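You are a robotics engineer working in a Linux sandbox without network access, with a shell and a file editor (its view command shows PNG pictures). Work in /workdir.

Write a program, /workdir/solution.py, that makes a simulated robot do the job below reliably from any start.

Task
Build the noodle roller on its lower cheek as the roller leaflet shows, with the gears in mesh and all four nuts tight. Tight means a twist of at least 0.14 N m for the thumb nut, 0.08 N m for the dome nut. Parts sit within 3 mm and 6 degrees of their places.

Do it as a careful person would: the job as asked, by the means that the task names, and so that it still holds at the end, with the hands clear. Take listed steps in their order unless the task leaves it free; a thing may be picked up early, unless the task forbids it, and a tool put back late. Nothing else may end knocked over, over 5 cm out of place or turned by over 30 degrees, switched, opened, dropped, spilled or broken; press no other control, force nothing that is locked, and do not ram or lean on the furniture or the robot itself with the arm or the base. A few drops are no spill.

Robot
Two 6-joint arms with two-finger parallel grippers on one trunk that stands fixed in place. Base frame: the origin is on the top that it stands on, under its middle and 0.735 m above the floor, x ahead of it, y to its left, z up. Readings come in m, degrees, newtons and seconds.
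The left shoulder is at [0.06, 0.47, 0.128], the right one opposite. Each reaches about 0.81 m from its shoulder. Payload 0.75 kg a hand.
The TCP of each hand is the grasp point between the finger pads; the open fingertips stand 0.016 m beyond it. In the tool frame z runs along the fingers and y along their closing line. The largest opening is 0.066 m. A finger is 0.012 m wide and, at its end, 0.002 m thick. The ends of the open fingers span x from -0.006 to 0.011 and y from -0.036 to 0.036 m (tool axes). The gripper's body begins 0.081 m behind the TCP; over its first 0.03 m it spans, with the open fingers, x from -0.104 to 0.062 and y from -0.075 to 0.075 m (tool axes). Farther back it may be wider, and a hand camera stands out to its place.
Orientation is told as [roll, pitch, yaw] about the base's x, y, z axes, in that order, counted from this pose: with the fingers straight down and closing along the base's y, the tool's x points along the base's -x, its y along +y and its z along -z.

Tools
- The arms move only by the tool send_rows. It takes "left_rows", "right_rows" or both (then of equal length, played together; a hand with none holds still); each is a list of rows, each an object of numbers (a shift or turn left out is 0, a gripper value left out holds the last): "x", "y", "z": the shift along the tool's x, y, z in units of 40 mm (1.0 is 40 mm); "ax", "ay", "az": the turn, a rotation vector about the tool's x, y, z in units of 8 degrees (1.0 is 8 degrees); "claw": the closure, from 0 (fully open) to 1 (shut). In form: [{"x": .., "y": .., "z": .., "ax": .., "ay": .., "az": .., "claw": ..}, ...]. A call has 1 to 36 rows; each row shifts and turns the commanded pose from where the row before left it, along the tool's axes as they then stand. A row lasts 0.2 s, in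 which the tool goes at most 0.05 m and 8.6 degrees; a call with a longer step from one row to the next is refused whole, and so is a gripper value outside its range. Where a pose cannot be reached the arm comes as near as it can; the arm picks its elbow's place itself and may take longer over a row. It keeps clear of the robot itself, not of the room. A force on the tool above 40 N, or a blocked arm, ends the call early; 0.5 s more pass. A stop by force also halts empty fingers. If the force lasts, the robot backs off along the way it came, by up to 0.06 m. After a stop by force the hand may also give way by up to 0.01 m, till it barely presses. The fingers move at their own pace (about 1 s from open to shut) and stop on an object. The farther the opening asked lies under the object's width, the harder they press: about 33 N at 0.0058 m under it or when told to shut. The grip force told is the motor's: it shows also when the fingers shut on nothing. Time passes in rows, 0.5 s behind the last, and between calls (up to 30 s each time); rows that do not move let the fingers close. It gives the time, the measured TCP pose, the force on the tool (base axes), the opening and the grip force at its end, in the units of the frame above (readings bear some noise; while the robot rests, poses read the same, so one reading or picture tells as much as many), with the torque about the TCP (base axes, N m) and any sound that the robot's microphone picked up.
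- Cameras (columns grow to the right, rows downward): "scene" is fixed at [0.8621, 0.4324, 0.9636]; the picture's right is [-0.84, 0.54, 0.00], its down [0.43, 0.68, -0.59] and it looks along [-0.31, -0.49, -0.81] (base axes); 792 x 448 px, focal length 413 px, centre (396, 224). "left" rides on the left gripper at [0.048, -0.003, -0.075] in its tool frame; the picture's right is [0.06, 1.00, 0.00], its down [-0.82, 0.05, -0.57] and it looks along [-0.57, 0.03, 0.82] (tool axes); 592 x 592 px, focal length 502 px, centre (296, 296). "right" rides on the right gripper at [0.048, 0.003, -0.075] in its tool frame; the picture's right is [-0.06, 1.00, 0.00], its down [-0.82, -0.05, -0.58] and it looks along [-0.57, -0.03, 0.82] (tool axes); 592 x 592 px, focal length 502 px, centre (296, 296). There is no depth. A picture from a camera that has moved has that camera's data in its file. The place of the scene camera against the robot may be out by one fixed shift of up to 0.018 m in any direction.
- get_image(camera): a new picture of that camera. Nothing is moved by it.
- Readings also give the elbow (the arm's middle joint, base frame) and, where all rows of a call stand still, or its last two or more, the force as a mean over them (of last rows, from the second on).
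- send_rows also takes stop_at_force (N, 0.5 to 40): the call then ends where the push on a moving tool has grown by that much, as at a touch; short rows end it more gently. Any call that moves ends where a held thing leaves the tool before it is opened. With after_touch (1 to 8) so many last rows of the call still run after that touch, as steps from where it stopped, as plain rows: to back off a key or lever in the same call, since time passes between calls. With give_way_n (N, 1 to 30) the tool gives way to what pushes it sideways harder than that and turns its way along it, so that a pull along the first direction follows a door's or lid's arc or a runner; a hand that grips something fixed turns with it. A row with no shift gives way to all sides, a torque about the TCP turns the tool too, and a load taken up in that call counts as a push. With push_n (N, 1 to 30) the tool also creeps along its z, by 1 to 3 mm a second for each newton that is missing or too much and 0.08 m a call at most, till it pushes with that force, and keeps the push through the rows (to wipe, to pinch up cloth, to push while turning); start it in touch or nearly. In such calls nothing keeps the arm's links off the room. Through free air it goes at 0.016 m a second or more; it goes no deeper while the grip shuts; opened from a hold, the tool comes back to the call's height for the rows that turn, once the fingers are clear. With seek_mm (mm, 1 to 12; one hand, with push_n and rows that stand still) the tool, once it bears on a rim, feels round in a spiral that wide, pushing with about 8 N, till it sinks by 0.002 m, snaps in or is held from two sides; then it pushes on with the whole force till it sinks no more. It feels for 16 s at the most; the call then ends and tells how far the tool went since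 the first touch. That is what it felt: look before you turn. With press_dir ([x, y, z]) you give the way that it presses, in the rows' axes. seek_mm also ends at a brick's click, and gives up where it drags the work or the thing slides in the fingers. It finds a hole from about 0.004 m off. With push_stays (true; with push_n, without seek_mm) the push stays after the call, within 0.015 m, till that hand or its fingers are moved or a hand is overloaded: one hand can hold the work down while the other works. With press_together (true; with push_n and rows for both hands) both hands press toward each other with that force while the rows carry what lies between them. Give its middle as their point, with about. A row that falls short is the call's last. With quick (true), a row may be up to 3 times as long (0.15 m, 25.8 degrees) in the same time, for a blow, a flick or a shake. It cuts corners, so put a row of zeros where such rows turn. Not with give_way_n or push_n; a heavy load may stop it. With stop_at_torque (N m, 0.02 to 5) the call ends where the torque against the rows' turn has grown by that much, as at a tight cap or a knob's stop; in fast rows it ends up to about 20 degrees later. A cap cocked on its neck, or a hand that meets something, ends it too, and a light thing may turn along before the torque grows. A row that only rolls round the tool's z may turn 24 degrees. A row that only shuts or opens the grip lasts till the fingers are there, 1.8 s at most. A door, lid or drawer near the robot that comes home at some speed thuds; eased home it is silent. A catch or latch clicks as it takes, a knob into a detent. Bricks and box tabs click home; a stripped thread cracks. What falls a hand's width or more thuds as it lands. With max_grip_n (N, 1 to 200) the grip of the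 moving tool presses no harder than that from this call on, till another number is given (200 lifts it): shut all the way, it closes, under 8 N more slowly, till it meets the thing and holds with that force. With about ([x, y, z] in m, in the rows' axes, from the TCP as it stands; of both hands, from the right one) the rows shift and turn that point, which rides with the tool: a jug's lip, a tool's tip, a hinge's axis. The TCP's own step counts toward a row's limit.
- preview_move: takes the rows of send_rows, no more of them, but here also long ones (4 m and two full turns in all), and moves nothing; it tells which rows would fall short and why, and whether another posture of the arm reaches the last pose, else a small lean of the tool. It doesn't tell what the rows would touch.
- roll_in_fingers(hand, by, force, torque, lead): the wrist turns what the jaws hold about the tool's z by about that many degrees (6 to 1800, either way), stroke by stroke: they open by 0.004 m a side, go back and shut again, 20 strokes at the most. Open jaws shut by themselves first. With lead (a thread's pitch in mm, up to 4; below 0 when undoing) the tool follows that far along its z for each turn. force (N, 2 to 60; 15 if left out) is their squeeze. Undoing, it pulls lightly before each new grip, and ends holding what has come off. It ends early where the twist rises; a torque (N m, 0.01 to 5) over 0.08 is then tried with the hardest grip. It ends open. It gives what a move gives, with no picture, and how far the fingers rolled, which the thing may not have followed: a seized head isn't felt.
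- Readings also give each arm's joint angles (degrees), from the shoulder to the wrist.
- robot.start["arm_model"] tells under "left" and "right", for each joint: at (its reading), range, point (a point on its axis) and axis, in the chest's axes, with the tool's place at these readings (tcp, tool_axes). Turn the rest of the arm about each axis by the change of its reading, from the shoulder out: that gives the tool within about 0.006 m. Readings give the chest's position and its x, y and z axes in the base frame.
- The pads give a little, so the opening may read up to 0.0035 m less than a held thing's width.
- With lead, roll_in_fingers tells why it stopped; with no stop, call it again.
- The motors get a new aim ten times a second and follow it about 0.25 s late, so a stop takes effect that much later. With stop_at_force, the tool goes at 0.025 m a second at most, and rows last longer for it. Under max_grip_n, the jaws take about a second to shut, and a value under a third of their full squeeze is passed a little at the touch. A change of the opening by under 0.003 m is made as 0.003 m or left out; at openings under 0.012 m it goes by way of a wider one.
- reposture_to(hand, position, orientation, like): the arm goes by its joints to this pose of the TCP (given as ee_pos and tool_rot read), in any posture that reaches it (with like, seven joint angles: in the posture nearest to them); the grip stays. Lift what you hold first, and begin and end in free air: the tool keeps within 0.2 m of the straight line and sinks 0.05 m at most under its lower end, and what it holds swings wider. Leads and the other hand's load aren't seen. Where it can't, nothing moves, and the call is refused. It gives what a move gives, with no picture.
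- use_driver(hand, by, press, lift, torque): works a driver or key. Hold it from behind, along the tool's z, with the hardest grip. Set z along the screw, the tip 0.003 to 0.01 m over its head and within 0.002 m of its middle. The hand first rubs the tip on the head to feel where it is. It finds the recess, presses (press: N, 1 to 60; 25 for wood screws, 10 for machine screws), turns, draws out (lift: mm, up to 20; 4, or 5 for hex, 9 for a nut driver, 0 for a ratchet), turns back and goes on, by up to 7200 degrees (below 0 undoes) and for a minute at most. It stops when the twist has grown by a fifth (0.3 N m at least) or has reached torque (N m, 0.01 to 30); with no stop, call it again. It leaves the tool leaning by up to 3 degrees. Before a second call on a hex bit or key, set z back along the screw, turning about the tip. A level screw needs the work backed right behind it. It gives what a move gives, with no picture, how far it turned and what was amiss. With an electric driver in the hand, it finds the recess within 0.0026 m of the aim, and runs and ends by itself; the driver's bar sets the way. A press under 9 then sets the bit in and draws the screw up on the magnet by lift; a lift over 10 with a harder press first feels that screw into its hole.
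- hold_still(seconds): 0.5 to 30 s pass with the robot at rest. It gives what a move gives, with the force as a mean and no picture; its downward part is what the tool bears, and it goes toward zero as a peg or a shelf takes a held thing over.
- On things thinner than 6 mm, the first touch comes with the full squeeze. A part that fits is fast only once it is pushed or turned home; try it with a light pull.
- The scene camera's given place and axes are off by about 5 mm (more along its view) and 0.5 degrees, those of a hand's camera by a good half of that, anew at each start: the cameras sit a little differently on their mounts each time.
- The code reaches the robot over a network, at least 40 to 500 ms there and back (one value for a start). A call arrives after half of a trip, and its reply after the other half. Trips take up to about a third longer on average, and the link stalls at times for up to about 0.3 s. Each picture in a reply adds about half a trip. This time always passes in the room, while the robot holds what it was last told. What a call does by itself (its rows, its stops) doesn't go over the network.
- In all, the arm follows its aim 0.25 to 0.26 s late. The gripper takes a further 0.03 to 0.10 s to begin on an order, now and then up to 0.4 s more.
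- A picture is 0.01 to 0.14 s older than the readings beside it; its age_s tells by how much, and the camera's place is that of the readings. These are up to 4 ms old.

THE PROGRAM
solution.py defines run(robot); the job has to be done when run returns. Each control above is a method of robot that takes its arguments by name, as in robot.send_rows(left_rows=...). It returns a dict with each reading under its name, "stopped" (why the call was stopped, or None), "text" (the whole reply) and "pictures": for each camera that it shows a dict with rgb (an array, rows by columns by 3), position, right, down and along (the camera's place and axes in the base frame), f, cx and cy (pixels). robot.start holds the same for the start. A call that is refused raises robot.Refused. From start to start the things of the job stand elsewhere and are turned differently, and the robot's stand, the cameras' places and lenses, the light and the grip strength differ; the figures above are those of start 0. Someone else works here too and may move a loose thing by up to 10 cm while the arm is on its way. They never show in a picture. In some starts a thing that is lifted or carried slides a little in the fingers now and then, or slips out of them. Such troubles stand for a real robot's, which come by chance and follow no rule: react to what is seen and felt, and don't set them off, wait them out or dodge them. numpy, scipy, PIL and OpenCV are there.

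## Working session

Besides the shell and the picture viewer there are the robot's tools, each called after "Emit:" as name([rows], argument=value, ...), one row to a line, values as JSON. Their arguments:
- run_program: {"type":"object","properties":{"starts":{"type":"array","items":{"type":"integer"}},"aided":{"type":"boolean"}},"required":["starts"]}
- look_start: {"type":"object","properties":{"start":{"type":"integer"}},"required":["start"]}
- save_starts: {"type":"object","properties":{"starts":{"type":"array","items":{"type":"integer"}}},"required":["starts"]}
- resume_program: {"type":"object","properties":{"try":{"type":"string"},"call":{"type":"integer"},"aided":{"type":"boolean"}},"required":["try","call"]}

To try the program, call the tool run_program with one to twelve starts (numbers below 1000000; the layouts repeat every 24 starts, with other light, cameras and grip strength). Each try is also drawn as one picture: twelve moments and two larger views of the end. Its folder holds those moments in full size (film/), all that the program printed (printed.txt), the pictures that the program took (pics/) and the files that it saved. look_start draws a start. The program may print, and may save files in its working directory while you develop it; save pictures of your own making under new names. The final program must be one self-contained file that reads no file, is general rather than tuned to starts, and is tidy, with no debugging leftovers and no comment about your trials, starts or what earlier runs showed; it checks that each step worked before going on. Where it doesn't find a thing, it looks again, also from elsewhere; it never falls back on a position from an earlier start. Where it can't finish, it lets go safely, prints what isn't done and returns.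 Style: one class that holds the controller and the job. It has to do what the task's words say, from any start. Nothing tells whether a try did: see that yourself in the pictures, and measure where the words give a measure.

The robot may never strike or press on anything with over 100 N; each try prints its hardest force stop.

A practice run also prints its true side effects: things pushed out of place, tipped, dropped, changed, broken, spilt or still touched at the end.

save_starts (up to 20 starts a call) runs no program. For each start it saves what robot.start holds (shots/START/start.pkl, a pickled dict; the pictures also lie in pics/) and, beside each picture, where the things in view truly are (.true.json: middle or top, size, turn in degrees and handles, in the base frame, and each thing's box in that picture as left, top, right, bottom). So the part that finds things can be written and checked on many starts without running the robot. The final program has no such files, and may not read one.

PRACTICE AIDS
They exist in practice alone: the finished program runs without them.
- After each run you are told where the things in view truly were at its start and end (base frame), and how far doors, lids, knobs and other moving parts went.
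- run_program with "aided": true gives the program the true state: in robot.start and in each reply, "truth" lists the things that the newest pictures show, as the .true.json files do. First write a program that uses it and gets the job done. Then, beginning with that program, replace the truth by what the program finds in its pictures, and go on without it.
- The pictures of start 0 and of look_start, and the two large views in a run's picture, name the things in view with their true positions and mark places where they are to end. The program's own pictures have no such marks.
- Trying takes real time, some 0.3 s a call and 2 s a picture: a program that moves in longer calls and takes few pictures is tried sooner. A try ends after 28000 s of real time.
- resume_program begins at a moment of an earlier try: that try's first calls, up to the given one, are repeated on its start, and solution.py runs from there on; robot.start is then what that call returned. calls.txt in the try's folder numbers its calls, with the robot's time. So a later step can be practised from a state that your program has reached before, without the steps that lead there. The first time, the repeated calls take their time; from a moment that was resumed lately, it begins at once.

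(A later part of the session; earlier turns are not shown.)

```bash
cd /workdir && ls && wc -l src/*.py
```

```text
__pycache__
dev
exp
lay
pics
runs
shots
solution.py
src
src_ctx3
src_ctx4
start0
tmp
   275 src/a_geometry.py
   203 src/b_shapes.py
   503 src/c_vision.py
   359 src/d_control.py
    71 src/e_finding.py
   153 src/f_planning.py
   229 src/g_handling.py
   112 src/h_nuts.py
    78 src/i_job.py
  1983 total
```

```bash
cd /workdir && cat src/a_geometry.py src/b_shapes.py
```

```text
"""Builds the noodle roller with two tilted hands, by fitting part models to the hand cameras' pictures.

Poses are 4x4 matrices in metres, angles are degrees. The working frame is the roller board's: its origin
is on the table under the middle of the lower cheek's bush holes, and x points to the cheek's foot.
"""
from collections import Counter
from itertools import product
from types import SimpleNamespace as Record

import cv2
import numpy as np
from scipy.optimize import least_squares
from scipy.spatial import ConvexHull
from scipy.spatial.transform import Rotation

MM = 1e-3
HANDS = ("left", "right")
SIDE = {"left": -1, "right": 1}


# ---------------------------------------------------------------- frames

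def shift(x=0.0, y=0.0, z=0.0):
    x, y, z = np.broadcast_arrays(x, y, z)
    pose = np.tile(np.eye(4), x.shape + (1, 1))
    pose[..., 0, 3], pose[..., 1, 3], pose[..., 2, 3] = x, y, z
    return pose


def spin(axis, degrees):
    angle = np.radians(degrees)
    i, j = {"x": (1, 2), "y": (2, 0), "z": (0, 1)}[axis]
    pose = np.zeros(np.shape(angle) + (4, 4)) + np.eye(4)
    pose[..., i, i] = pose[..., j, j] = np.cos(angle)
    pose[..., j, i], pose[..., i, j] = np.sin(angle), -np.sin(angle)
    return pose


def frame(axes, origin):
    pose = np.eye(4)
    pose[:3, :3], pose[:3, 3] = axes, origin
    return pose


def inverse(pose):
    return np.linalg.inv(pose)


def placed(pose, points):
    return np.asarray(points) @ pose[:3, :3].T + pose[:3, 3]


def twist(change):
    """The pose that a rotation vector (radians) and a shift make."""
    return frame(cv2.Rodrigues(np.array(change[:3], float))[0], change[3:])


def about(point, motion):
    return shift(*point) @ motion @ shift(*-point)


def untwist(pose):
    return np.r_[Rotation.from_matrix(pose[:3, :3]).as_rotvec(), pose[:3, 3]]


def norm(vectors):
    return np.sqrt((np.asarray(vectors) ** 2).sum(-1))


def unit(vectors):
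    return vectors / np.maximum(norm(vectors), 1e-12)[..., None]


def gap(a, b):
    """Distance and angle between two poses."""
    change = untwist(inverse(a) @ b)
    return norm(change[3:]), np.degrees(norm(change[:3]))


def heading(vector):
    return np.degrees(np.arctan2(vector[..., 1], vector[..., 0]))


def yaw_of(pose):
    return heading(pose[..., :3, 0])


def tilt_of(pose):
    return np.degrees(np.arccos(np.clip(pose[..., 2, 2], -1, 1)))


def wrapped(angle, period=360.0):
    return (angle + period / 2) % period - period / 2


def leaning(azimuth, lean):
    """Fingers down, swung out toward the azimuth; with a positive lean the camera is on the upper side."""
    return spin("z", azimuth) @ spin("y", 180.0 - np.asarray(lean)) @ spin("z", 180.0)


def grid(*ranges):
    return [values.ravel() for values in np.meshgrid(*ranges, indexing="ij")]


# ---------------------------------------------------------------- the arm

UPPER_ARM, FOREARM, HAND_LENGTH, ELBOW_CROOK = 0.30587, 0.3, 0.19975, 11.226
JOINT_LOW = np.array([-110, -70, 27, -125, 16, -171])
JOINT_HIGH = np.array([110, 67, 160, 125, 122, 171])
DEAD_BAND, BAND_PER_LEVER = np.array([0.22, 0.1, 0.53, 0.15, 0.13, 0.3]), np.array([0, 72, 0, 0, 0, 0])
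LEAD, LEAD_PER_LEVER = np.array([0, 0.33, 0.3, 0, 0, 0]), np.array([0, 167, 170, 170, 170, 0])
FRICTION_DOUBT = np.array([[[1, tie], [tie, 1]] for tie in (0.5, 0.3, 0.3, 0.8, 0.8, 0.8)]) * np.array(
    [0.12, 0.3, 0.3, 0.1, 0.13, 0.1])[:, None, None] ** 2
AIM_NOISE = np.array([0.08, 0.12, 0.2, 0.25, 0.22, 0.25])
STIFFNESS = np.array([1.4, 4.2, 4.1, 0.7, 1.5, 0.28])
STICKY = np.arange(6) < 3
LEAST_MOTION = np.array([0.025, 0.025, 0.035, 0.1, 0.07, 0.2])
PARKED = np.array([0.0, -25, 95, 0, 70, 0])
FULL_OPENING = 0.0662
FINGERTIP = np.array([3.4, 0, 16.5]) * MM


def links(arm, joints):
    """Poses of the elbow, the wrist and the tool in the base frame for six joint angles."""
    q = np.moveaxis(np.asarray(joints, float), -1, 0)
    side = SIDE[arm.hand]
    elbow = shift(*arm.shoulder) @ spin("z", side * q[0]) @ spin("y", q[1] + ELBOW_CROOK) @ shift(z=UPPER_ARM)
    wrist = elbow @ spin("y", q[2] - ELBOW_CROOK) @ shift(z=FOREARM) @ spin("z", side * q[3]) @ spin("y", q[4])
    return elbow, wrist, wrist @ spin("z", side * q[5]) @ shift(z=HAND_LENGTH)


def forward(arm, joints):
    return links(arm, joints)[2]


def jacobian(arm, joints, point=(0, 0, 0)):
    """Turn (radians) and shift of a point of the tool for a degree of each joint, in the base frame."""
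    elbow, wrist, tool = links(arm, joints)
    side = SIDE[arm.hand]
    axes = np.array([(0, 0, side), elbow[:3, 1], elbow[:3, 1], side * unit(wrist[:3, 3] - elbow[:3, 3]),
                     wrist[:3, 1], side * tool[:3, 2]])
    levers = placed(tool, point) - ([arm.shoulder] * 2 + [elbow[:3, 3]] + [wrist[:3, 3]] * 3)
    return np.radians(np.c_[axes, np.cross(axes, levers)].T)


def backward(arm, pose):
    """Joint angles for tool poses in the base frame; out of reach, the elbow comes out straight."""
    side = SIDE[arm.hand]
    wrist = pose[..., :3, 3] - HAND_LENGTH * pose[..., :3, 2] - arm.shoulder
    bend = np.arccos(np.clip((norm(wrist) ** 2 - UPPER_ARM ** 2 - FOREARM ** 2) / (2 * UPPER_ARM * FOREARM), -1, 1))
    lift = np.arctan2(norm(wrist[..., :2]), wrist[..., 2])
    lift = np.degrees(lift - np.arctan2(FOREARM * np.sin(bend), UPPER_ARM + FOREARM * np.cos(bend)))
    swing, bend = heading(wrist), np.degrees(bend)
    rest = np.swapaxes(spin("z", swing) @ spin("y", lift + bend), -1, -2) @ pose
    roll = np.degrees(np.arctan2(rest[..., 2, 1], -rest[..., 2, 0]))
    return np.stack([side * swing, lift - ELBOW_CROOK, bend + ELBOW_CROOK, side * heading(rest[..., :3, 2]),
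                     tilt_of(rest), side * roll], -1)


def joint_margin(joints):
    return np.minimum(joints - JOINT_LOW, JOINT_HIGH - joints).min(-1)


def box_points(low, high, spacing=11):
    """Points over the faces of a box; all in mm."""
    ranges = [np.linspace(a, b, 2 + int((b - a) / spacing)) for a, b in zip(low, high)]
    points = np.stack(grid(*ranges), 1)
    return points[((points == low) | (points == high)).any(1)]


def finger_points():
    """Points over the finger on the +y side of shut jaws, in mm from its tip."""
    points = []
    for back in (0, 3, 6, 10, 15, 21, 28, 37, 48, 59, 69, 80):
        half = 5 + 0.22 * back + 0.0014 * back ** 2 if back < 75 else 20
        for x in np.linspace(-half, half, 3 + int(half / 7)):
            points += [(x, y, -back) for y in (0, min(1 + 0.44 * back, 23))]
    return np.array(points)


FINGER = FINGERTIP + finger_points() * MM
HAND_BODY = np.vstack([
    box_points((-16, -75, -101), (19, 75, -76), 9),
    box_points((19, -35, -106), (35, 35, -95)),
    box_points((-26, -30, -215), (26, 30, -101), 15),
    box_points((-68, -17, -135), (-26, 17, -108), 14),
    placed(shift(-85, 0, -105) @ spin("y", 25), box_points((-20, -27, -13), (20, 27, 13))),
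    placed(shift(52.5, 0, -84) @ spin("y", -35), box_points((-8, -11, -8), (8, 11, 8))),
]) * MM
HAND_CORNERS = HAND_BODY[ConvexHull(HAND_BODY).vertices]
HAND_MARGIN = np.r_[np.tile(np.clip(0.05 * (FINGERTIP[2] - FINGER[:, 2]), 0, 3 * MM), 2), [4 * MM] * len(HAND_BODY)]


def hand_points(opening):
    finger = FINGER + (0, opening / 2, 0)
    return np.vstack([finger, finger * (1, -1, 1), HAND_BODY])


# ---------------------------------------------------------------- solids

def block(low, high):
    """A box between two corners given in mm."""
    low, high = np.array(low) * MM, np.array(high) * MM
    return Record(pose=shift(*(low + high) / 2), half=(high - low) / 2, round=False)


def drum(radius, bottom, top, x=0, y=0):
    """An upright cylinder given in mm."""
    return Record(pose=shift(x * MM, y * MM, (bottom + top) * MM / 2),
                  half=np.array([radius, radius, (top - bottom) / 2]) * MM, round=True)


def solids_at(pose, solids):
    return [Record(pose=pose @ solid.pose, half=solid.half, round=solid.round) for solid in solids]


def distances(points, solid):
    local = np.abs((points - solid.pose[:3, 3]) @ solid.pose[:3, :3])
    if solid.round:
        beyond = np.stack([np.hypot(local[..., 0], local[..., 1]), local[..., 2]], -1) - solid.half[1:]
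    else:
        beyond = local - solid.half
    return norm(np.maximum(beyond, 0)) + np.minimum(beyond.max(-1), 0)


def clearance(points, margins, solids, enough=0.015):
    """The least room that balls round the points have to the table and the solids.

    The balls count as larger against thin solids, which might otherwise pass between them.
    """
    room = min(enough, (points[:, 2] - margins).min())
    if not solids:
        return room
    poses = np.array([solid.pose for solid in solids])
    extent = (np.abs(poses[:, :3, :3]) @ np.array([solid.half for solid in solids])[..., None])[..., 0]
    extent += enough + np.max(margins)
    near = ((poses[:, :3, 3] + extent > points.min(0)) & (poses[:, :3, 3] - extent < points.max(0))).all(1)
    for index in np.flatnonzero(near):
        swelling = 2 * np.minimum(margins, 2 * MM) * (solids[index].half[:2].max() < 6.5 * MM)
        room = min(room, (distances(points, solids[index]) - margins - swelling).min())
    return room


def hidden(points, eye, solids, skin=0.3 * MM):
    """Which points the solids hide from the eye."""
    if not solids or not len(points):
        return np.zeros(len(points), bool)
    poses = np.array([solid.pose for solid in solids])
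    half = np.array([solid.half for solid in solids])[:, None] - skin
    rounded = np.array([solid.round for solid in solids])[:, None]
    start = (points - poses[:, None, :3, 3]) @ poses[:, :3, :3]
    ray = (eye - points) @ poses[:, :3, :3] + 1e-12
    first, second = (-half - start) / ray, (half - start) / ray
    enter, leave = np.minimum(first, second).max(-1), np.maximum(first, second).min(-1)
    a = (ray[..., :2] ** 2).sum(-1)
    b = (ray[..., :2] * start[..., :2]).sum(-1)
    root = np.sqrt(np.maximum(b * b - a * ((start[..., :2] ** 2).sum(-1) - half[..., 0] ** 2), 0))
    enter = np.where(rounded, np.maximum(enter, (-b - root) / a), enter)
    leave = np.where(rounded, np.minimum(leave, (root - b) / a), leave)
    return (np.minimum(leave, 1) > np.maximum(enter, 0)).any(0)


ROLLING_HAND = [drum(42, -220, -135), drum(110, -135, -88), drum(80, -88, -73), drum(46, -73, -40), drum(40, -40, -20),
                drum(34, -20, -3), drum(25, -3, 17)]


def arm_solids(arm, joints):
    """Rough solids round an arm, in the base frame."""
    elbow, _, tool = links(arm, joints)
    half = arm.width / MM / 2
    hand = [block((-16, -75, -101), (35, 75, -76)), block((-106, -28, -135), (0, 28, -88)),
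            block((35, -12, -100), (64, 12, -73)), block((-28, -32, -220), (28, 32, -101))]
    for wide, thick, low, high in ((7, 5, 9, 17), (10, 10, -3, 9), (16, 19, -25, -3), (27, 24, -76, -25)):
        hand += [block((3.4 - wide, y, low), (3.4 + wide, y + thick, high)) for y in (half, -half - thick)]
    return solids_at(tool, hand) + solids_at(elbow @ spin("y", joints[2] - ELBOW_CROOK), [drum(40, -30, 300)])


# ---------------------------------------------------------------- the kit (mm)

def circle(radius, x=0, y=0, count=40):
    angle = np.linspace(0, 2 * np.pi, count, endpoint=False)
    return np.c_[x + radius * np.cos(angle), y + radius * np.sin(angle)]


def rectangle(x0, x1, y0, y1):
    return np.array([(x0, y0), (x1, y0), (x1, y1), (x0, y1)], float)


def square(side):
    return rectangle(-side / 2, side / 2, -side / 2, side / 2)


def edge(a, b, face, other_face, sharp, spacing):
    """Samples of an edge: place, direction, both faces' normals, whether it is a crease, length."""
    length = norm(b - a)
    count = max(1, round(length / spacing))
    return [np.r_[(a + (b - a) * (k + 0.5) / count) * MM, unit(b - a), face, other_face, sharp, length * MM / count]
            for k in range(count)]


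def loft(levels, spacing=1.6, ends=(True, True)):
    """Edges of a body through anticlockwise outlines, each given with its height."""
    rings = [np.c_[outline, np.full(len(outline), height)] for outline, height in levels]
    walls = [unit(np.cross(np.roll(low + high, -1, 0) - low - high, high - low)) for low, high in zip(rings, rings[1:])]
    up = np.tile([0.0, 0, 1], (len(rings[0]), 1))
    faces = [-up] + walls + [up]
    samples = []
    for k, ring in enumerate(rings):
        wanted = ends[0] if k == 0 else ends[1] or k < len(walls)
        for i, corner in enumerate(ring):
            if wanted:
                below, above = faces[k][i], faces[k + 1][i]
                samples += edge(corner, ring[(i + 1) % len(ring)], below, above, below @ above < 0.5, spacing)
            if k < len(walls):
                before, after = walls[k][i - 1], walls[k][i]
                samples += edge(corner, rings[k + 1][i], before, after, before @ after < 0.1, spacing)
    return samples


def prism(outline, bottom, top, **options):
    return loft([(outline, bottom), (outline, top)], **options)


def mouth(outline, height, facing, spacing=1.6):
    """Edges of a hole's rim in a face that looks up (1) or down (-1)."""
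    ring, face = np.c_[outline, np.full(len(outline), height)][::-1], (0, 0, facing)
    return [sample for a, b in zip(ring, np.roll(ring, -1, 0)) for sample in edge(a, b, face, face, True, spacing)]


def turned(profile, x=0, y=0, count=40, **options):
    """Edges of a round body, from its radii and their heights."""
    return loft([(circle(radius, x, y, count), height) for radius, height in profile], **options)


def gear_outline():
    tooth = [(11.55, -10.1), (14.85, -6), (16.7, -2.1), (16.7, 2.1), (14.85, 6), (11.55, 10.1)]
    return np.array([(radius * np.cos(angle), radius * np.sin(angle)) for middle in range(0, 360, 30)
                     for radius, offset in tooth for angle in [np.radians(middle + offset)]])


def shape(edges, solids, period=0, middle=None):
    """A model; it looks the same again when turned about its z by the period (0: by any angle)."""
    edges = np.array(edges)
    _, spread_out = np.unique(np.round(edges[:, :3] / (5 * MM)), axis=0, return_index=True)
    middle = (edges[:, :3].min(0) + edges[:, :3].max(0)) / 2 if middle is None else np.array(middle) * MM
    return Record(edges=edges, points=edges[spread_out, :3], solids=solids, period=period, middle=middle,
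                  radius=norm(edges[:, :3] - middle).max())


def roller_shape(square_top, thread_top=None):
    edges = (turned([(4.9, 0), (6, 1.1), (6, 13)], count=24) + prism(circle(14), 13, 103.4, spacing=3)
             + prism(circle(6, count=24), 103.4, 123)
             + loft([(square(7.7), 123), (square(7.7), square_top - 0.5), (square(6.8), square_top)]))
    solids = [drum(6, 1, 13), drum(14, 13, 103.4), drum(6, 103.4, 123),
              block((-3.8, -3.8, 123), (3.8, 3.8, square_top - 0.5))]
    if thread_top:
        edges += turned([(2.85, square_top), (2.85, thread_top - 1.2), (1.7, thread_top)], count=16)
        solids.append(drum(2.85, square_top, thread_top - 0.8))
    return shape(edges, solids, 90)


BOARD_TOP = 12 * MM
RODS = [(58, 0), (0, 64), (0, -64)]
LONG_AXLE, SHORT_AXLE = AXLES = [(0, 14.6), (0, -14.6)]
CHEEK_SIDE = [(86, 46), (76, 46), (70, 21), (24, 21), (24, 72), (14, 82), (-14, 82), (-24, 72)]
CHEEK_OUTLINE = np.array(CHEEK_SIDE + [(x, -y) for x, y in CHEEK_SIDE[::-1]], float)
CHEEK_SOLIDS = [block((-24, -72, 0), (24, 72, 10)), block((-14, -82, 0), (14, 82, 10)),
                block((24, -21, 0), (76, 21, 10)), block((76, -46, 0), (86, 46, 10))]
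CHEEK_EDGES = prism(CHEEK_OUTLINE, 0, 10, spacing=2.5, ends=(False, True))
BUSH_HOLES = [sample for axle in AXLES for sample in mouth(circle(9.77, *axle, 24), 10, 1)]

SHAPES = {
    "lower cheek": shape(CHEEK_EDGES + BUSH_HOLES, CHEEK_SOLIDS, 360),
    "rod": shape(turned([(3.9, 0), (3.9, 120.8), (2.7, 122)], count=24, ends=(False, True)), [drum(4, 0, 121.3)]),
    "upper cheek": shape(
        CHEEK_EDGES + BUSH_HOLES + [sample for rod in RODS for sample in mouth(circle(5.15, *rod, 16), 10, 1)],
        CHEEK_SOLIDS, 360, (17, 0, 5)),
    "bush": shape(
        prism(circle(12.53), 9, 16) + turned([(8, 0), (8.9, 0.9), (8.9, 9)])
        + mouth(circle(7.1, count=24), 16, 1) + mouth(circle(6.7, count=24), 0, -1),
        [drum(12.5, 9, 16), drum(8.9, 0.7, 9)]),
    "thumb nut": shape(
        prism(circle(13.5), 4, 15) + prism(circle(8, count=24), 0, 4)
        + mouth(circle(4.35, count=16), 15, 1) + mouth(circle(4.9, count=16), 0, -1),
        [drum(13.5, 4, 15), drum(8, 0, 4)]),
    "dome nut": shape(
        prism(circle(10.8), 0.4, 11.4) + turned([(10.4, 11.4), (8.4, 16), (4.3, 19.1)], ends=(False, True))
        + mouth(circle(3.8, count=16), 0, -1), [drum(10.8, 0.4, 11.4), drum(8.4, 11.4, 16), drum(4.3, 16, 19)]),
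    "gear": shape(
        prism(gear_outline(), 0, 10) + mouth(square(8.35), 10, 1) + mouth(square(8.35), 0, -1),
        [drum(11.6, 0, 10)] + [solid for angle in range(0, 180, 30)
                               for solid in solids_at(spin("z", angle), [block((-15.3, -1.7, 0), (15.3, 1.7, 10))])], 90),
    "crank": shape(
        prism(circle(9.5), 0, 16) + prism(rectangle(0, 60, -5.55, 5.55), 11.6, 15.6)
        + turned([(4.6, 16), (8.1, 21), (8.1, 42), (4.6, 46.2)], 55)
        + mouth(square(8.4), 16, 1) + mouth(square(8.4), 0, -1),
        [drum(9.5, 0, 16), block((7, -5.5, 11.6), (60, 5.5, 15.6)), drum(8, 21, 42, 55), drum(4.6, 16, 46, 55)],
        360, (18, 0, 13)),
    "sleeve": shape(
        prism(circle(7.95, count=32), 0, 99, spacing=3) + mouth(circle(4.55, count=16), 99, 1)
        + mouth(circle(4.55, count=16), 0, -1), [drum(8, 0, 99)]),
    "short roller": roller_shape(134),
    "long roller": roller_shape(149, 159),
}
LEAFLET = shape(mouth(rectangle(-297, 0, -210, 210), 0, 1, spacing=8), [block((-297, -210, -4), (0, 210, 0))])
LEAFLET_SLOPE = 60.0
BOARD_LINE = np.array(mouth(rectangle(-65.5, 236.2, -365.7, 366.2), 11.75, 1, spacing=5))
BOARD = block((-80, -380, 0), (250, 380, 12))
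FIXTURES = [BOARD, block((40, -312, 12), (80, -188, 32)), drum(4, 12, 29, 169, 275),
            block((160, 323, 12), (180, 335, 24)), block((10, 182, 12), (50, 198, 26)),
            block((10, 332, 12), (50, 348, 26)), block((101, 235, 12), (115, 295, 26)),
            *[drum(5.5, 12, 24, x, side * y) for x, y in ((91.5, 30), (-30, 50), (0, 88)) for side in (-1, 1)]]
KIT_PLACES = [("lower cheek", (0, 0, 12)), ("upper cheek", (30, 265, 26)), ("long roller", (60, -210, 14.3)),
              ("short roller", (60, -290, 14.3)), ("sleeve", (-35, -190, 12)), ("sleeve", (-35, -250, 12)),
              ("sleeve", (-35, -310, 12)), *[("rod", (*rod, 22)) for rod in RODS]]


# ---------------------------------------------------------------- grips and seats (mm)

AZIMUTHS, LEANS = grid(np.arange(0, 360, 10), np.arange(-180, 180, 3))


def grip_site(width, low, high, x=0, y=0, beyond=5, every=10, first=0, cost=0.0):
    """Tool poses in a part's frame that take an upright band of it, for each azimuth and lean.

    Their blindness tells how far the part's foot is out of the hand camera's sight.
    """
    sine, cosine = np.sin(np.radians(LEANS)), np.cos(np.radians(LEANS))
    height = (low + high) / 2 - np.clip(2 * cosine, -1, 1) * ((high - low) / 2 - 1.2 - 5 * np.abs(sine))
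    tools = (shift(x * MM, y * MM) @ spin("z", AZIMUTHS) @ shift(beyond * sine * MM, 0, height * MM)
             @ leaning(0, LEANS) @ shift(*-FINGERTIP))
    foot = inverse(tools @ shift(0.048, 0, -0.075) @ spin("y", -35))[:, :3, 3]
    return Record(width=width * MM, tools=tools, centre=np.array([x, y, (low + high) / 2]) * MM,
                  blindness=0.2 * np.maximum(np.degrees(np.arccos(unit(foot)[:, 2])) - 22, 0),
                  cost=np.where((AZIMUTHS - first) % every, np.inf, cost))


GRIP_SITES = {
    "bush": [grip_site(25, 9, 16), grip_site(25, 11, 16, beyond=1, cost=4)],
    "thumb nut": [grip_site(27, 3, 15), grip_site(27, 8, 15, beyond=3, cost=4)],
    "dome nut": [grip_site(21.5, 1, 11.4), grip_site(21.5, 5, 11.4, beyond=3, cost=4)],
    "gear": [grip_site(33.4, 1, 10, every=30), grip_site(33.4, 4, 10, beyond=3, every=30, cost=4)],
    "sleeve": [grip_site(16, 79, 99, beyond=11), grip_site(16, 76, 99, beyond=3.5, cost=3)],
    "short roller": [grip_site(12, 104, 123, beyond=9)],
    "long roller": [grip_site(12, 104, 123, beyond=9)],
    "crank": [grip_site(19, 2, 16, beyond=7), grip_site(16.2, 23, 42, x=55, beyond=9, cost=3),
              grip_site(19, 0, 11, beyond=3, cost=3), grip_site(16.2, 21, 42, x=55, beyond=3.5, cost=4)],
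    "upper cheek": ([grip_site(42, -4, 10, x=x, every=180, cost=(x - 17) / 4) for x in (32, 37, 44, 52)]
                    + [grip_site(48, -4, 10, y=side * y, every=180, first=90, cost=y / 4)
                       for side in (-1, 1) for y in (29, 34, 41, 50)]
                    + [grip_site(42, 0, 10, x=34, every=180, cost=10)]
                    + [grip_site(48, 0, 10, y=y, every=180, first=90, cost=14) for y in (-32, 32)]),
}


THREADS = {"thumb nut": Record(pitch=1.25 * MM, middle=9.5 * MM, opening=34 * MM, torque=0.14),
           "dome nut": Record(pitch=1.0 * MM, middle=6 * MM, opening=29 * MM, torque=0.08)}
NUT_DEPTH = 13 * MM
KEYED = ("gear", "crank")
TURNING = KEYED + ("short roller", "long roller")


def seat(kind, place, height, depth, mate, yaw=0):
    """Where a part ends in the assembly, how far above that it first meets its mate, and the mate's kind."""
    return Record(kind=kind, pose=shift(*np.array([*place, height]) * MM) @ spin("z", yaw), depth=depth * MM, mate=mate)


SEATS = [
    *[seat("bush", axle, 13, 9, "lower cheek") for axle in AXLES],
    seat("short roller", SHORT_AXLE, 16, 13, "bush", yaw=15), seat("long roller", LONG_AXLE, 16, 13, "bush"),
    *[seat("sleeve", rod, 22, 122, "rod") for rod in RODS],
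    seat("upper cheek", (0, 0), 121, 54, "lower cheek"),
    seat("bush", SHORT_AXLE, 122, 28, "short roller"), seat("bush", LONG_AXLE, 122, 53, "long roller"),
    *[seat("thumb nut", rod, 131, 13, "rod") for rod in RODS],
    seat("gear", SHORT_AXLE, 139, 11, "short roller", yaw=15), seat("gear", LONG_AXLE, 139, 36, "long roller"),
    seat("crank", LONG_AXLE, 149, 26, "long roller", yaw=180),
    seat("dome nut", LONG_AXLE, 165, 10, "long roller"),
]
```

```bash
cd /workdir && cat src/d_control.py
```

```text
# ---------------------------------------------------------------- the job

SURVEY = [(30, 50, 15, 0), (-10, -20, 35, 10), (-50, 190, 15, 0), (-70, 370, 15, 0), (70, 390, 15, 0), (220, 370, 10, 10),
          (220, 200, 10, 15), (210, 30, 10, 20), (40, 30, 0, 35), (220, 120, -25, 35), (210, 330, 25, 30),
          (40, 400, 30, 25), (-70, 340, -20, 25), (-30, 150, -30, 30)]


LIFT, HOVER, JAW_PLAY, BERTH = 25 * MM, 18 * MM, 7 * MM, 14 * MM
REGRIP_COST = 8.0
ASSEMBLY_MIDDLE = np.array([15, 0, 95]) * MM


class Trouble(Exception):
    """A step did not work."""


class RollerBuilder:
    def __init__(self, robot):
        self.robot = robot
        self.arms, self.parts, self.views, self.fixtures = {}, [], [], list(FIXTURES)
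        self.assembly, self.stances, self.in_work = np.eye(4), {}, None
        for hand in HANDS:
            model = robot.start["arm_model"][hand]
            self.arms[hand] = Record(
                hand=hand, shoulder=np.round(robot.start["chest position"], 3) + model["point"][1], base=np.eye(4),
                offsets=np.zeros(6), friction=np.zeros((6, 2)), doubt=FRICTION_DOUBT, held=None)
        self.read(robot.start)
        for hand, arm in self.arms.items():
            arm.aim = forward(arm, arm.told)
            arm.mount = inverse(arm.aim) @ picture_pose(robot.start["pictures"][hand])

    # ------------------------------------------------------------ moving

    def read(self, reply):
        """Takes over a reply's readings; the tool's pose sharpens the rounded joint angles."""
        self.reply = reply
        for hand, arm in self.arms.items():
            told = np.delete(reply[f"{hand}_joint angles"], 2)
            tool = forward(arm, told)
            turn = Rotation.from_euler("xyz", reply[f"{hand}_tool_rot"], degrees=True).as_matrix() * (-1, 1, -1)
            miss = np.r_[Rotation.from_matrix(turn @ tool[:3, :3].T).as_rotvec(), reply[f"{hand}_ee_pos"] - tool[:3, 3]]
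            weights = 1 / np.repeat([6e-4, 0.12 * MM], 3)
            slopes = jacobian(arm, told) * weights[:, None]
            arm.told = told + np.linalg.solve(slopes.T @ slopes + np.eye(6) / 0.03 ** 2, slopes.T @ (miss * weights))
            arm.width = reply[f"{hand}_width"]

    @staticmethod
    def joints(arm):
        return arm.told + arm.offsets

    def other(self, arm):
        return self.arms[HANDS[arm.hand == "left"]]

    def tool(self, arm):
        return arm.base @ forward(arm, self.joints(arm))

    @staticmethod
    def solve(arm, poses):
        return backward(arm, inverse(arm.base) @ poses)

    @staticmethod
    def margin(arm, joints):
        return np.minimum(joint_margin(joints), joint_margin(joints - arm.offsets))

    def send(self, arm, aims, **options):
        """Commands a series of poses in the base frame."""
        rows = []
        for aim in aims:
            distance, angle = gap(arm.aim, aim)
            count = int(max(distance / 0.045, angle / 8.4)) + 1
            start, change = arm.aim, untwist(inverse(arm.aim) @ aim)
            for share in np.linspace(0, 1, count + 1)[1:]:
                step = untwist(inverse(arm.aim) @ start @ twist(change * share))
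                values = np.r_[np.degrees(step[:3]) / 8, step[3:] / 0.04]
                rows.append(dict(zip(("ax", "ay", "az", "x", "y", "z"), values.tolist())))
                arm.aim = arm.aim @ twist(step)
        for first in range(0, len(rows), 36):
            self.read(self.robot.send_rows(**{f"{arm.hand}_rows": rows[first:first + 36]}, **options))
            if self.reply["stopped"] or "out of reach" in self.reply["text"]:
                arm.aim, arm.in_step = forward(arm, arm.told), False
                raise Trouble(f"the {arm.hand} arm stopped: {self.reply['stopped'] or 'out of reach'}")

    def synchronise(self, arm):
        """Makes the commanded pose known again by commanding it outright; for free air only."""
        turn = Rotation.from_matrix(arm.aim[:3, :3] * (-1, 1, -1)).as_euler("xyz", degrees=True)
        self.read(self.robot.reposture_to(hand=arm.hand, position=arm.aim[:3, 3].tolist(), orientation=turn.tolist(),
                                          like=np.insert(arm.told, 2, 0).tolist()))
        arm.in_step = True

    def follow(self, arm, path, push=None, **options):
        """Runs through joint angles, aiming past them by as much as weight and friction hold each joint back.

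        push is the downward force that the tool is to exert; without one it is in free air, and the friction is learnt.
        """
        start, slack, aims = self.joints(arm), np.zeros(6), []
        for before, joints in zip([start, *path], path):
            slack = np.clip(slack + (joints - before) / LEAST_MOTION, -1, 1)
            lever, ways = jacobian(arm, joints, (0, 0, -0.1))[5], np.c_[1 - slack, 1 + slack] / 2
            lead = LEAD + LEAD_PER_LEVER * lever + (DEAD_BAND - BAND_PER_LEVER * lever) * slack
            lead -= np.degrees((push or 0) * jacobian(arm, joints, FINGERTIP)[5]) / STIFFNESS
            aims.append(joints - arm.offsets + lead + (ways * arm.friction).sum(1))
        self.send(arm, forward(arm, np.array(aims)), **options)
        if push is None:
            self.learn(arm, slack, path[-1] - self.joints(arm), self.joints(arm) - start)

    @staticmethod
    def learn(arm, slack, miss, motion):
        """Kalman step for how far each joint has to be overdriven backward and forward."""
        forgotten = min(1.0, 0.03 + np.abs(motion[:5]).max() / 50)
        doubt, ways = arm.doubt + forgotten * (FRICTION_DOUBT - arm.doubt), np.c_[1 - slack, 1 + slack] / 2
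        driven, stuck = ~STICKY | (np.abs(slack) > 0.8), STICKY & (np.abs(motion) < 0.03)
        shared = (doubt * ways[:, None]).sum(2)
        gain = shared * (driven / ((shared * ways).sum(1) + AIM_NOISE ** 2))[:, None]
        arm.friction = np.clip(arm.friction + gain * (miss + 0.15 * slack * stuck)[:, None], -1, 1)
        arm.doubt = doubt - (gain * ~stuck[:, None])[:, :, None] * shared[:, None]

    def line(self, arm, poses, point):
        """Joint angles for tool poses; a sticky joint is left alone where the others can place the point."""
        path, weights = [self.joints(arm)], 1 / np.r_[[np.radians(0.35)] * 3, 0.1 * MM, 0.1 * MM, 0.4 * MM]
        for exact in self.solve(arm, np.array(poses)):
            slopes, kept, best = jacobian(arm, exact, point) * weights[:, None], np.zeros(6, bool), exact
            for joint in (2, 0, 1):
                kept[joint] = True
                change = (path[-1] - exact) * kept
                change[~kept] = np.linalg.lstsq(slopes[:, ~kept], -slopes @ change, rcond=None)[0]
                kept[joint] = norm(slopes @ change) < 1.5
                best = exact + change if kept[joint] else best
            path.append(best)
        return path[1:]

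    def glide(self, arm, goal, step=8 * MM, point=FINGERTIP, **options):
        """Goes straight to a pose, in steps of at most this length."""
        start = self.tool(arm)
        change = untwist(inverse(start) @ goal)
        count = int(max(norm(change[3:]), 0.15 * norm(change[:3])) / step) + 1
        poses = [start @ twist(change * (k + 1) / count) for k in range(count)]
        self.follow(arm, self.line(arm, poses, point), **options)

    def settle(self, arm, goal, point=FINGERTIP):
        """Corrects the tool's pose until the sticky joints are right and a point of the tool is in its place."""
        for attempt in range(12):
            wanted = self.line(arm, [goal], point)[0] - self.joints(arm)
            miss = placed(goal, point) - placed(self.tool(arm), point)
            if norm(miss) < (0.9 + attempt / 10) * MM and (attempt > 4 or np.abs(wanted[STICKY]).max() < 0.06):
                return
            self.glide(arm, goal, point=point)

    def jaws(self, arm, opening, **options):
        row = {"claw": float(np.clip(1 - opening / 0.066, 0, 1))}
        self.read(self.robot.send_rows(**{f"{arm.hand}_rows": [row]}, **options))

    # ------------------------------------------------------------ keeping clear

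    def solids(self, *skipped):
        """Everything that stands on the table."""
        return self.fixtures + [solid for part in self.parts if not part.holder and all(part is not s for s in skipped)
                                for solid in solids_at(part.pose, part.shape.solids)]

    def body(self, arm, joints=None):
        return solids_at(arm.base, arm_solids(arm, self.joints(arm) if joints is None else joints))

    def obstacles(self, arm, *skipped):
        return self.solids(*skipped) + self.body(self.other(arm))

    @staticmethod
    def room(arm, joints, solids, opening, load=np.zeros((0, 3)), caution=1.0):
        """How much room the arm has, with the points of a load in its tool frame."""
        elbow, wrist, tool = (arm.base @ link for link in links(arm, joints))
        forearm = np.linspace(elbow[:3, 3], wrist[:3, 3], 10)
        return min(clearance(forearm, 0.04, solids),
                   clearance(placed(tool, np.vstack([hand_points(opening), load])),
                             np.r_[caution * HAND_MARGIN, np.zeros(len(load))], solids))

    @staticmethod
    def between(arm, start, goal, distance=0.036, angle=7.5):
        """A straight way in joint space, in steps of at most this size, without its start."""
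        poses = forward(arm, np.linspace(start, goal, 9))
        count = max(max(d / distance, a / angle) for d, a in map(gap, poses, poses[1:])) * 8
        return np.linspace(start, goal, int(count) + 2)[1:]

    def passage(self, arm, ends):
        """A test of straight ways in joint space; only what is near at one of the ends may be passed closely there."""
        load = placed(arm.held.grip, arm.held.shape.points) if arm.held else np.zeros((0, 3))
        places, everything = forward(arm, ends)[:, :3, 3], self.obstacles(arm)

        def room(joints, solids):
            return self.room(arm, joints, solids, arm.width, load)

        def clear(joints):
            widening = 0.12 * np.maximum(norm(forward(arm, joints)[:3, 3] - places) - 0.015, 0) - MM
            return room(joints, everything) > BERTH or all(
                room(joints, solids) > min(BERTH, *widening + spare) for spare, solids in groups.items())

        def free(a, b):
            steps = self.between(arm, a, b, 0.008, 4)
            return all(clear(joints) for first in (4, 0, 2, 6, 1, 3, 5, 7) for joints in steps[first::8])

        groups = {}
        for solid in everything:
            groups.setdefault(tuple(room(end, [solid]) for end in ends), []).append(solid)
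        return free

    def exits(self, arm, joints):
        """Ways straight up from a pose, as far as the arm reaches and nothing comes nearer."""
        solids, ways = self.obstacles(arm), [[joints]]
        spare = min(BERTH, self.room(arm, joints, solids, arm.width) - MM)
        for higher in self.solve(arm, shift(z=np.arange(1, 8) * 0.025) @ arm.base @ forward(arm, joints)):
            if self.margin(arm, higher) < 1 or self.room(arm, higher, solids, arm.width) < spare:
                break
            ways.append(ways[-1] + [higher])
        return ways

    def route(self, arm, goal):
        """Corners of a free way to the goal: ways branch out from both ends, straight up at first, until two meet."""
        ends = np.array([self.joints(arm), goal])
        free, trees, chance = self.passage(arm, ends), [self.exits(arm, end) for end in ends], np.random.default_rng(0)

        def pairs():
            yield from sorted(product(*trees), key=lambda pair: len(pair[0]) ** 2 + len(pair[1]) ** 2)
            for side in np.arange(1200) % 2:
                way = trees[side][chance.integers(len(trees[side]))]
                corner = way[-1] + chance.normal((0, -5, 3, 0, 0, 0), (4, 4, 7, 9, 9, 15)) * chance.uniform(0.3, 2.5)
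                if self.margin(arm, corner) > 1 and free(way[-1], corner):
                    trees[side].append(way + [corner])
                    highest = sorted(trees[1 - side], key=lambda other: -forward(arm, other[-1])[2, 3])
                    for other in highest[0], highest[chance.integers(len(highest))]:
                        yield (other, trees[1][-1]) if side else (trees[0][-1], other)

        for out, back in pairs():
            if free(out[-1], back[-1]):
                way, rest = out[:1], out[1:] + back[::-1]
                while rest:
                    rest = rest[next((k for k in range(len(rest) - 1, 0, -1) if free(way[-1], rest[k])), 0):]
                    way.append(rest.pop(0))
                return way
        raise Trouble(f"the {arm.hand} arm finds no free way")

    def travel(self, arm, goal):
        way = self.route(arm, goal)
        self.follow(arm, np.vstack([self.between(arm, a, b) for a, b in zip(way, way[1:])]))

    def park(self, arm):
        if np.abs(self.joints(arm) - PARKED)[:3].max() > 6:
            self.travel(arm, np.r_[PARKED[:5], self.joints(arm)[5]])

    def stand_by(self, arm):
        """Sends an empty hand to its post, from which it watches the assembly."""
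        if np.abs(self.joints(arm) - arm.post).max() > 4:
            self.travel(arm, arm.post)
        if arm.width < FULL_OPENING - 2 * MM:
            self.jaws(arm, FULL_OPENING)
        if not arm.in_step:
            self.synchronise(arm)

    # ------------------------------------------------------------ looking

    def snapshot(self, arm):
        view = make_view(self.robot.get_image(camera=arm.hand)["pictures"][arm.hand], self.tool(arm) @ arm.mount)
        view.arm, view.told, view.blockers = arm, arm.told, self.body(self.other(arm))
        mask_fingers(view, arm.mount, arm.width + (MM if arm.held else 0))
        return view

    def viewpoint(self, arm, target, swing, slant, distance, lowest=0.0):
        """Joint angles that aim the camera at a point, or None.

        It looks as nearly as it can at this slant from straight down, and swung aside from the arm's direction.
        """
        direction = spin("z", heading(target - placed(arm.base, arm.shoulder)) + swing) @ spin("y", 180 - slant)
        poses = leaning(*grid(np.arange(0, 360, 10), np.arange(-60, 90, 5)))
        cameras = poses @ arm.mount @ spin("x", 6)
        poses[:, :3, 3] = target - cameras[:, :3, 2] * distance - cameras[:, :3, 3]
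        joints = self.solve(arm, poses)
        cost = np.degrees(np.arccos(np.clip(cameras[:, :3, 2] @ direction[:3, 2], -1, 1)))
        cost += 0.04 * np.abs(joints - self.joints(arm)).sum(1)
        usable, solids = np.flatnonzero((self.margin(arm, joints) > 2) & (poses[:, 2, 3] > lowest)), self.obstacles(arm)
        return next((joints[index] for index in sorted(usable, key=cost.item)
                     if self.room(arm, joints[index], solids, FULL_OPENING) > 0.012), None)

    def look(self, arm, *aim, **options):
        """Takes a picture from a viewpoint; None where the arm does not get there."""
        joints = self.viewpoint(arm, *aim, **options)
        if joints is None:
            return None
        self.travel(arm, joints)
        self.jaws(arm, FULL_OPENING)
        return self.snapshot(arm)

    def sight(self, view, doubt):
        """Locates a hand camera's view on the board and keeps that for the arm's calibration."""
        cheeks = [part.pose for part in self.parts if "cheek" in part.kind and not part.holder]
        view.located, view.information = locate_camera(view, cheeks, self.solids(), doubt)

    def calibrate(self, arm):
        """Fits the joints' offsets, the arm's place and the camera's turn to the located views."""
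        views = [view for view in self.views if view.arm is arm]
        told, seen = np.array([view.told for view in views]), inverse(np.array([view.located for view in views]))
        floor = np.diag(np.repeat([np.radians(0.05), 0.2 * MM], 3) ** 2)
        weights = [np.linalg.cholesky(inverse(4 * inverse(view.information + np.eye(6)) + floor)).T for view in views]
        scales = np.r_[[3] * 6, np.radians([0.35, 0.35, 0]), 0.02, 0.02, 0.003, np.radians([0.3, 0.3])]

        def misfit(values):
            change = values * scales
            arm.offsets, arm.base = change[:6], self.base @ about(arm.shoulder, twist(change[6:12]))
            arm.mount = about(FINGERTIP, twist(np.r_[change[12:], 0, 0, 0, 0])) @ arm.first_mount
            off = seen @ arm.base @ forward(arm, told + arm.offsets) @ arm.mount
            off = np.c_[Rotation.from_matrix(off[:, :3, :3]).as_rotvec(), off[:, :3, 3]]
            return np.r_[(weights @ off[..., None]).ravel(), values]

        values = least_squares(misfit, 0 * scales, loss="soft_l1").x
        misfit(least_squares(misfit, values, loss="cauchy", f_scale=2).x)
        for view in views:
            view.pose = arm.base @ forward(arm, view.told + arm.offsets) @ arm.mount

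    def find_bench(self):
        """Moves the hands out of the scene camera's way and finds the board and the leaflet."""
        for arm in self.arms.values():
            way = [arm.told, arm.told - (0, 16, 0, 0, 0, 0), PARKED]
            self.follow(arm, np.vstack([self.between(arm, a, b) for a, b in zip(way, way[1:])]))
            self.synchronise(arm)
        picture = self.robot.get_image(camera="scene")["pictures"]["scene"]
        given = picture_pose(picture)
        self.scene = make_view(picture, given)
        board, match = find_board(self.scene)
        if match < 0.5:
            raise Trouble("the roller board is not to be seen")
        for kind, place in KIT_PLACES:
            self.add(kind, shift(*np.array(place) * MM))
        self.scene.pose = inverse(board) @ given
        self.sight(self.scene, 1)
        self.scene.pose = self.scene.located
        board = given @ inverse(self.scene.pose)
        self.base = inverse(shift(*board[:2, 3]) @ spin("z", yaw_of(board)))
        self.leaflet, = solids_at(find_leaflet(self.scene)[0], LEAFLET.solids)
        self.fixtures.append(self.leaflet)
        for arm in self.arms.values():
            arm.base = self.base

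    def add(self, kind, pose):
        """Notes a part; home is its pose in the assembly, once it belongs to that."""
        home = pose if kind in ("lower cheek", "rod") else None
        self.parts.append(Record(kind=kind, shape=SHAPES[kind], pose=pose, holder=None, home=home))

    def survey(self, arm):
        """Photographs the arm's half of the table, and calibrates the arm on these pictures."""
        side, given_mount, views = -SIDE[arm.hand], arm.mount, []
        for number, (x, y, swing, slant) in enumerate(SURVEY):
            target = np.array([x, side * y, 15]) * MM
            view = self.look(arm, target, side * swing, slant, 0.1 + 0.25 / np.cos(np.radians(slant)), lowest=0.22)
            if view is None:
                continue
            views.append(view)
            arm.first_mount = locate_mount(views, given_mount)
            self.sight(view, 5 if number < 2 else 1.5)
            self.views.append(view)
            self.calibrate(arm)
        self.park(arm)
        arm.post = self.viewpoint(arm, ASSEMBLY_MIDDLE, 0, 62, 0.3)
```

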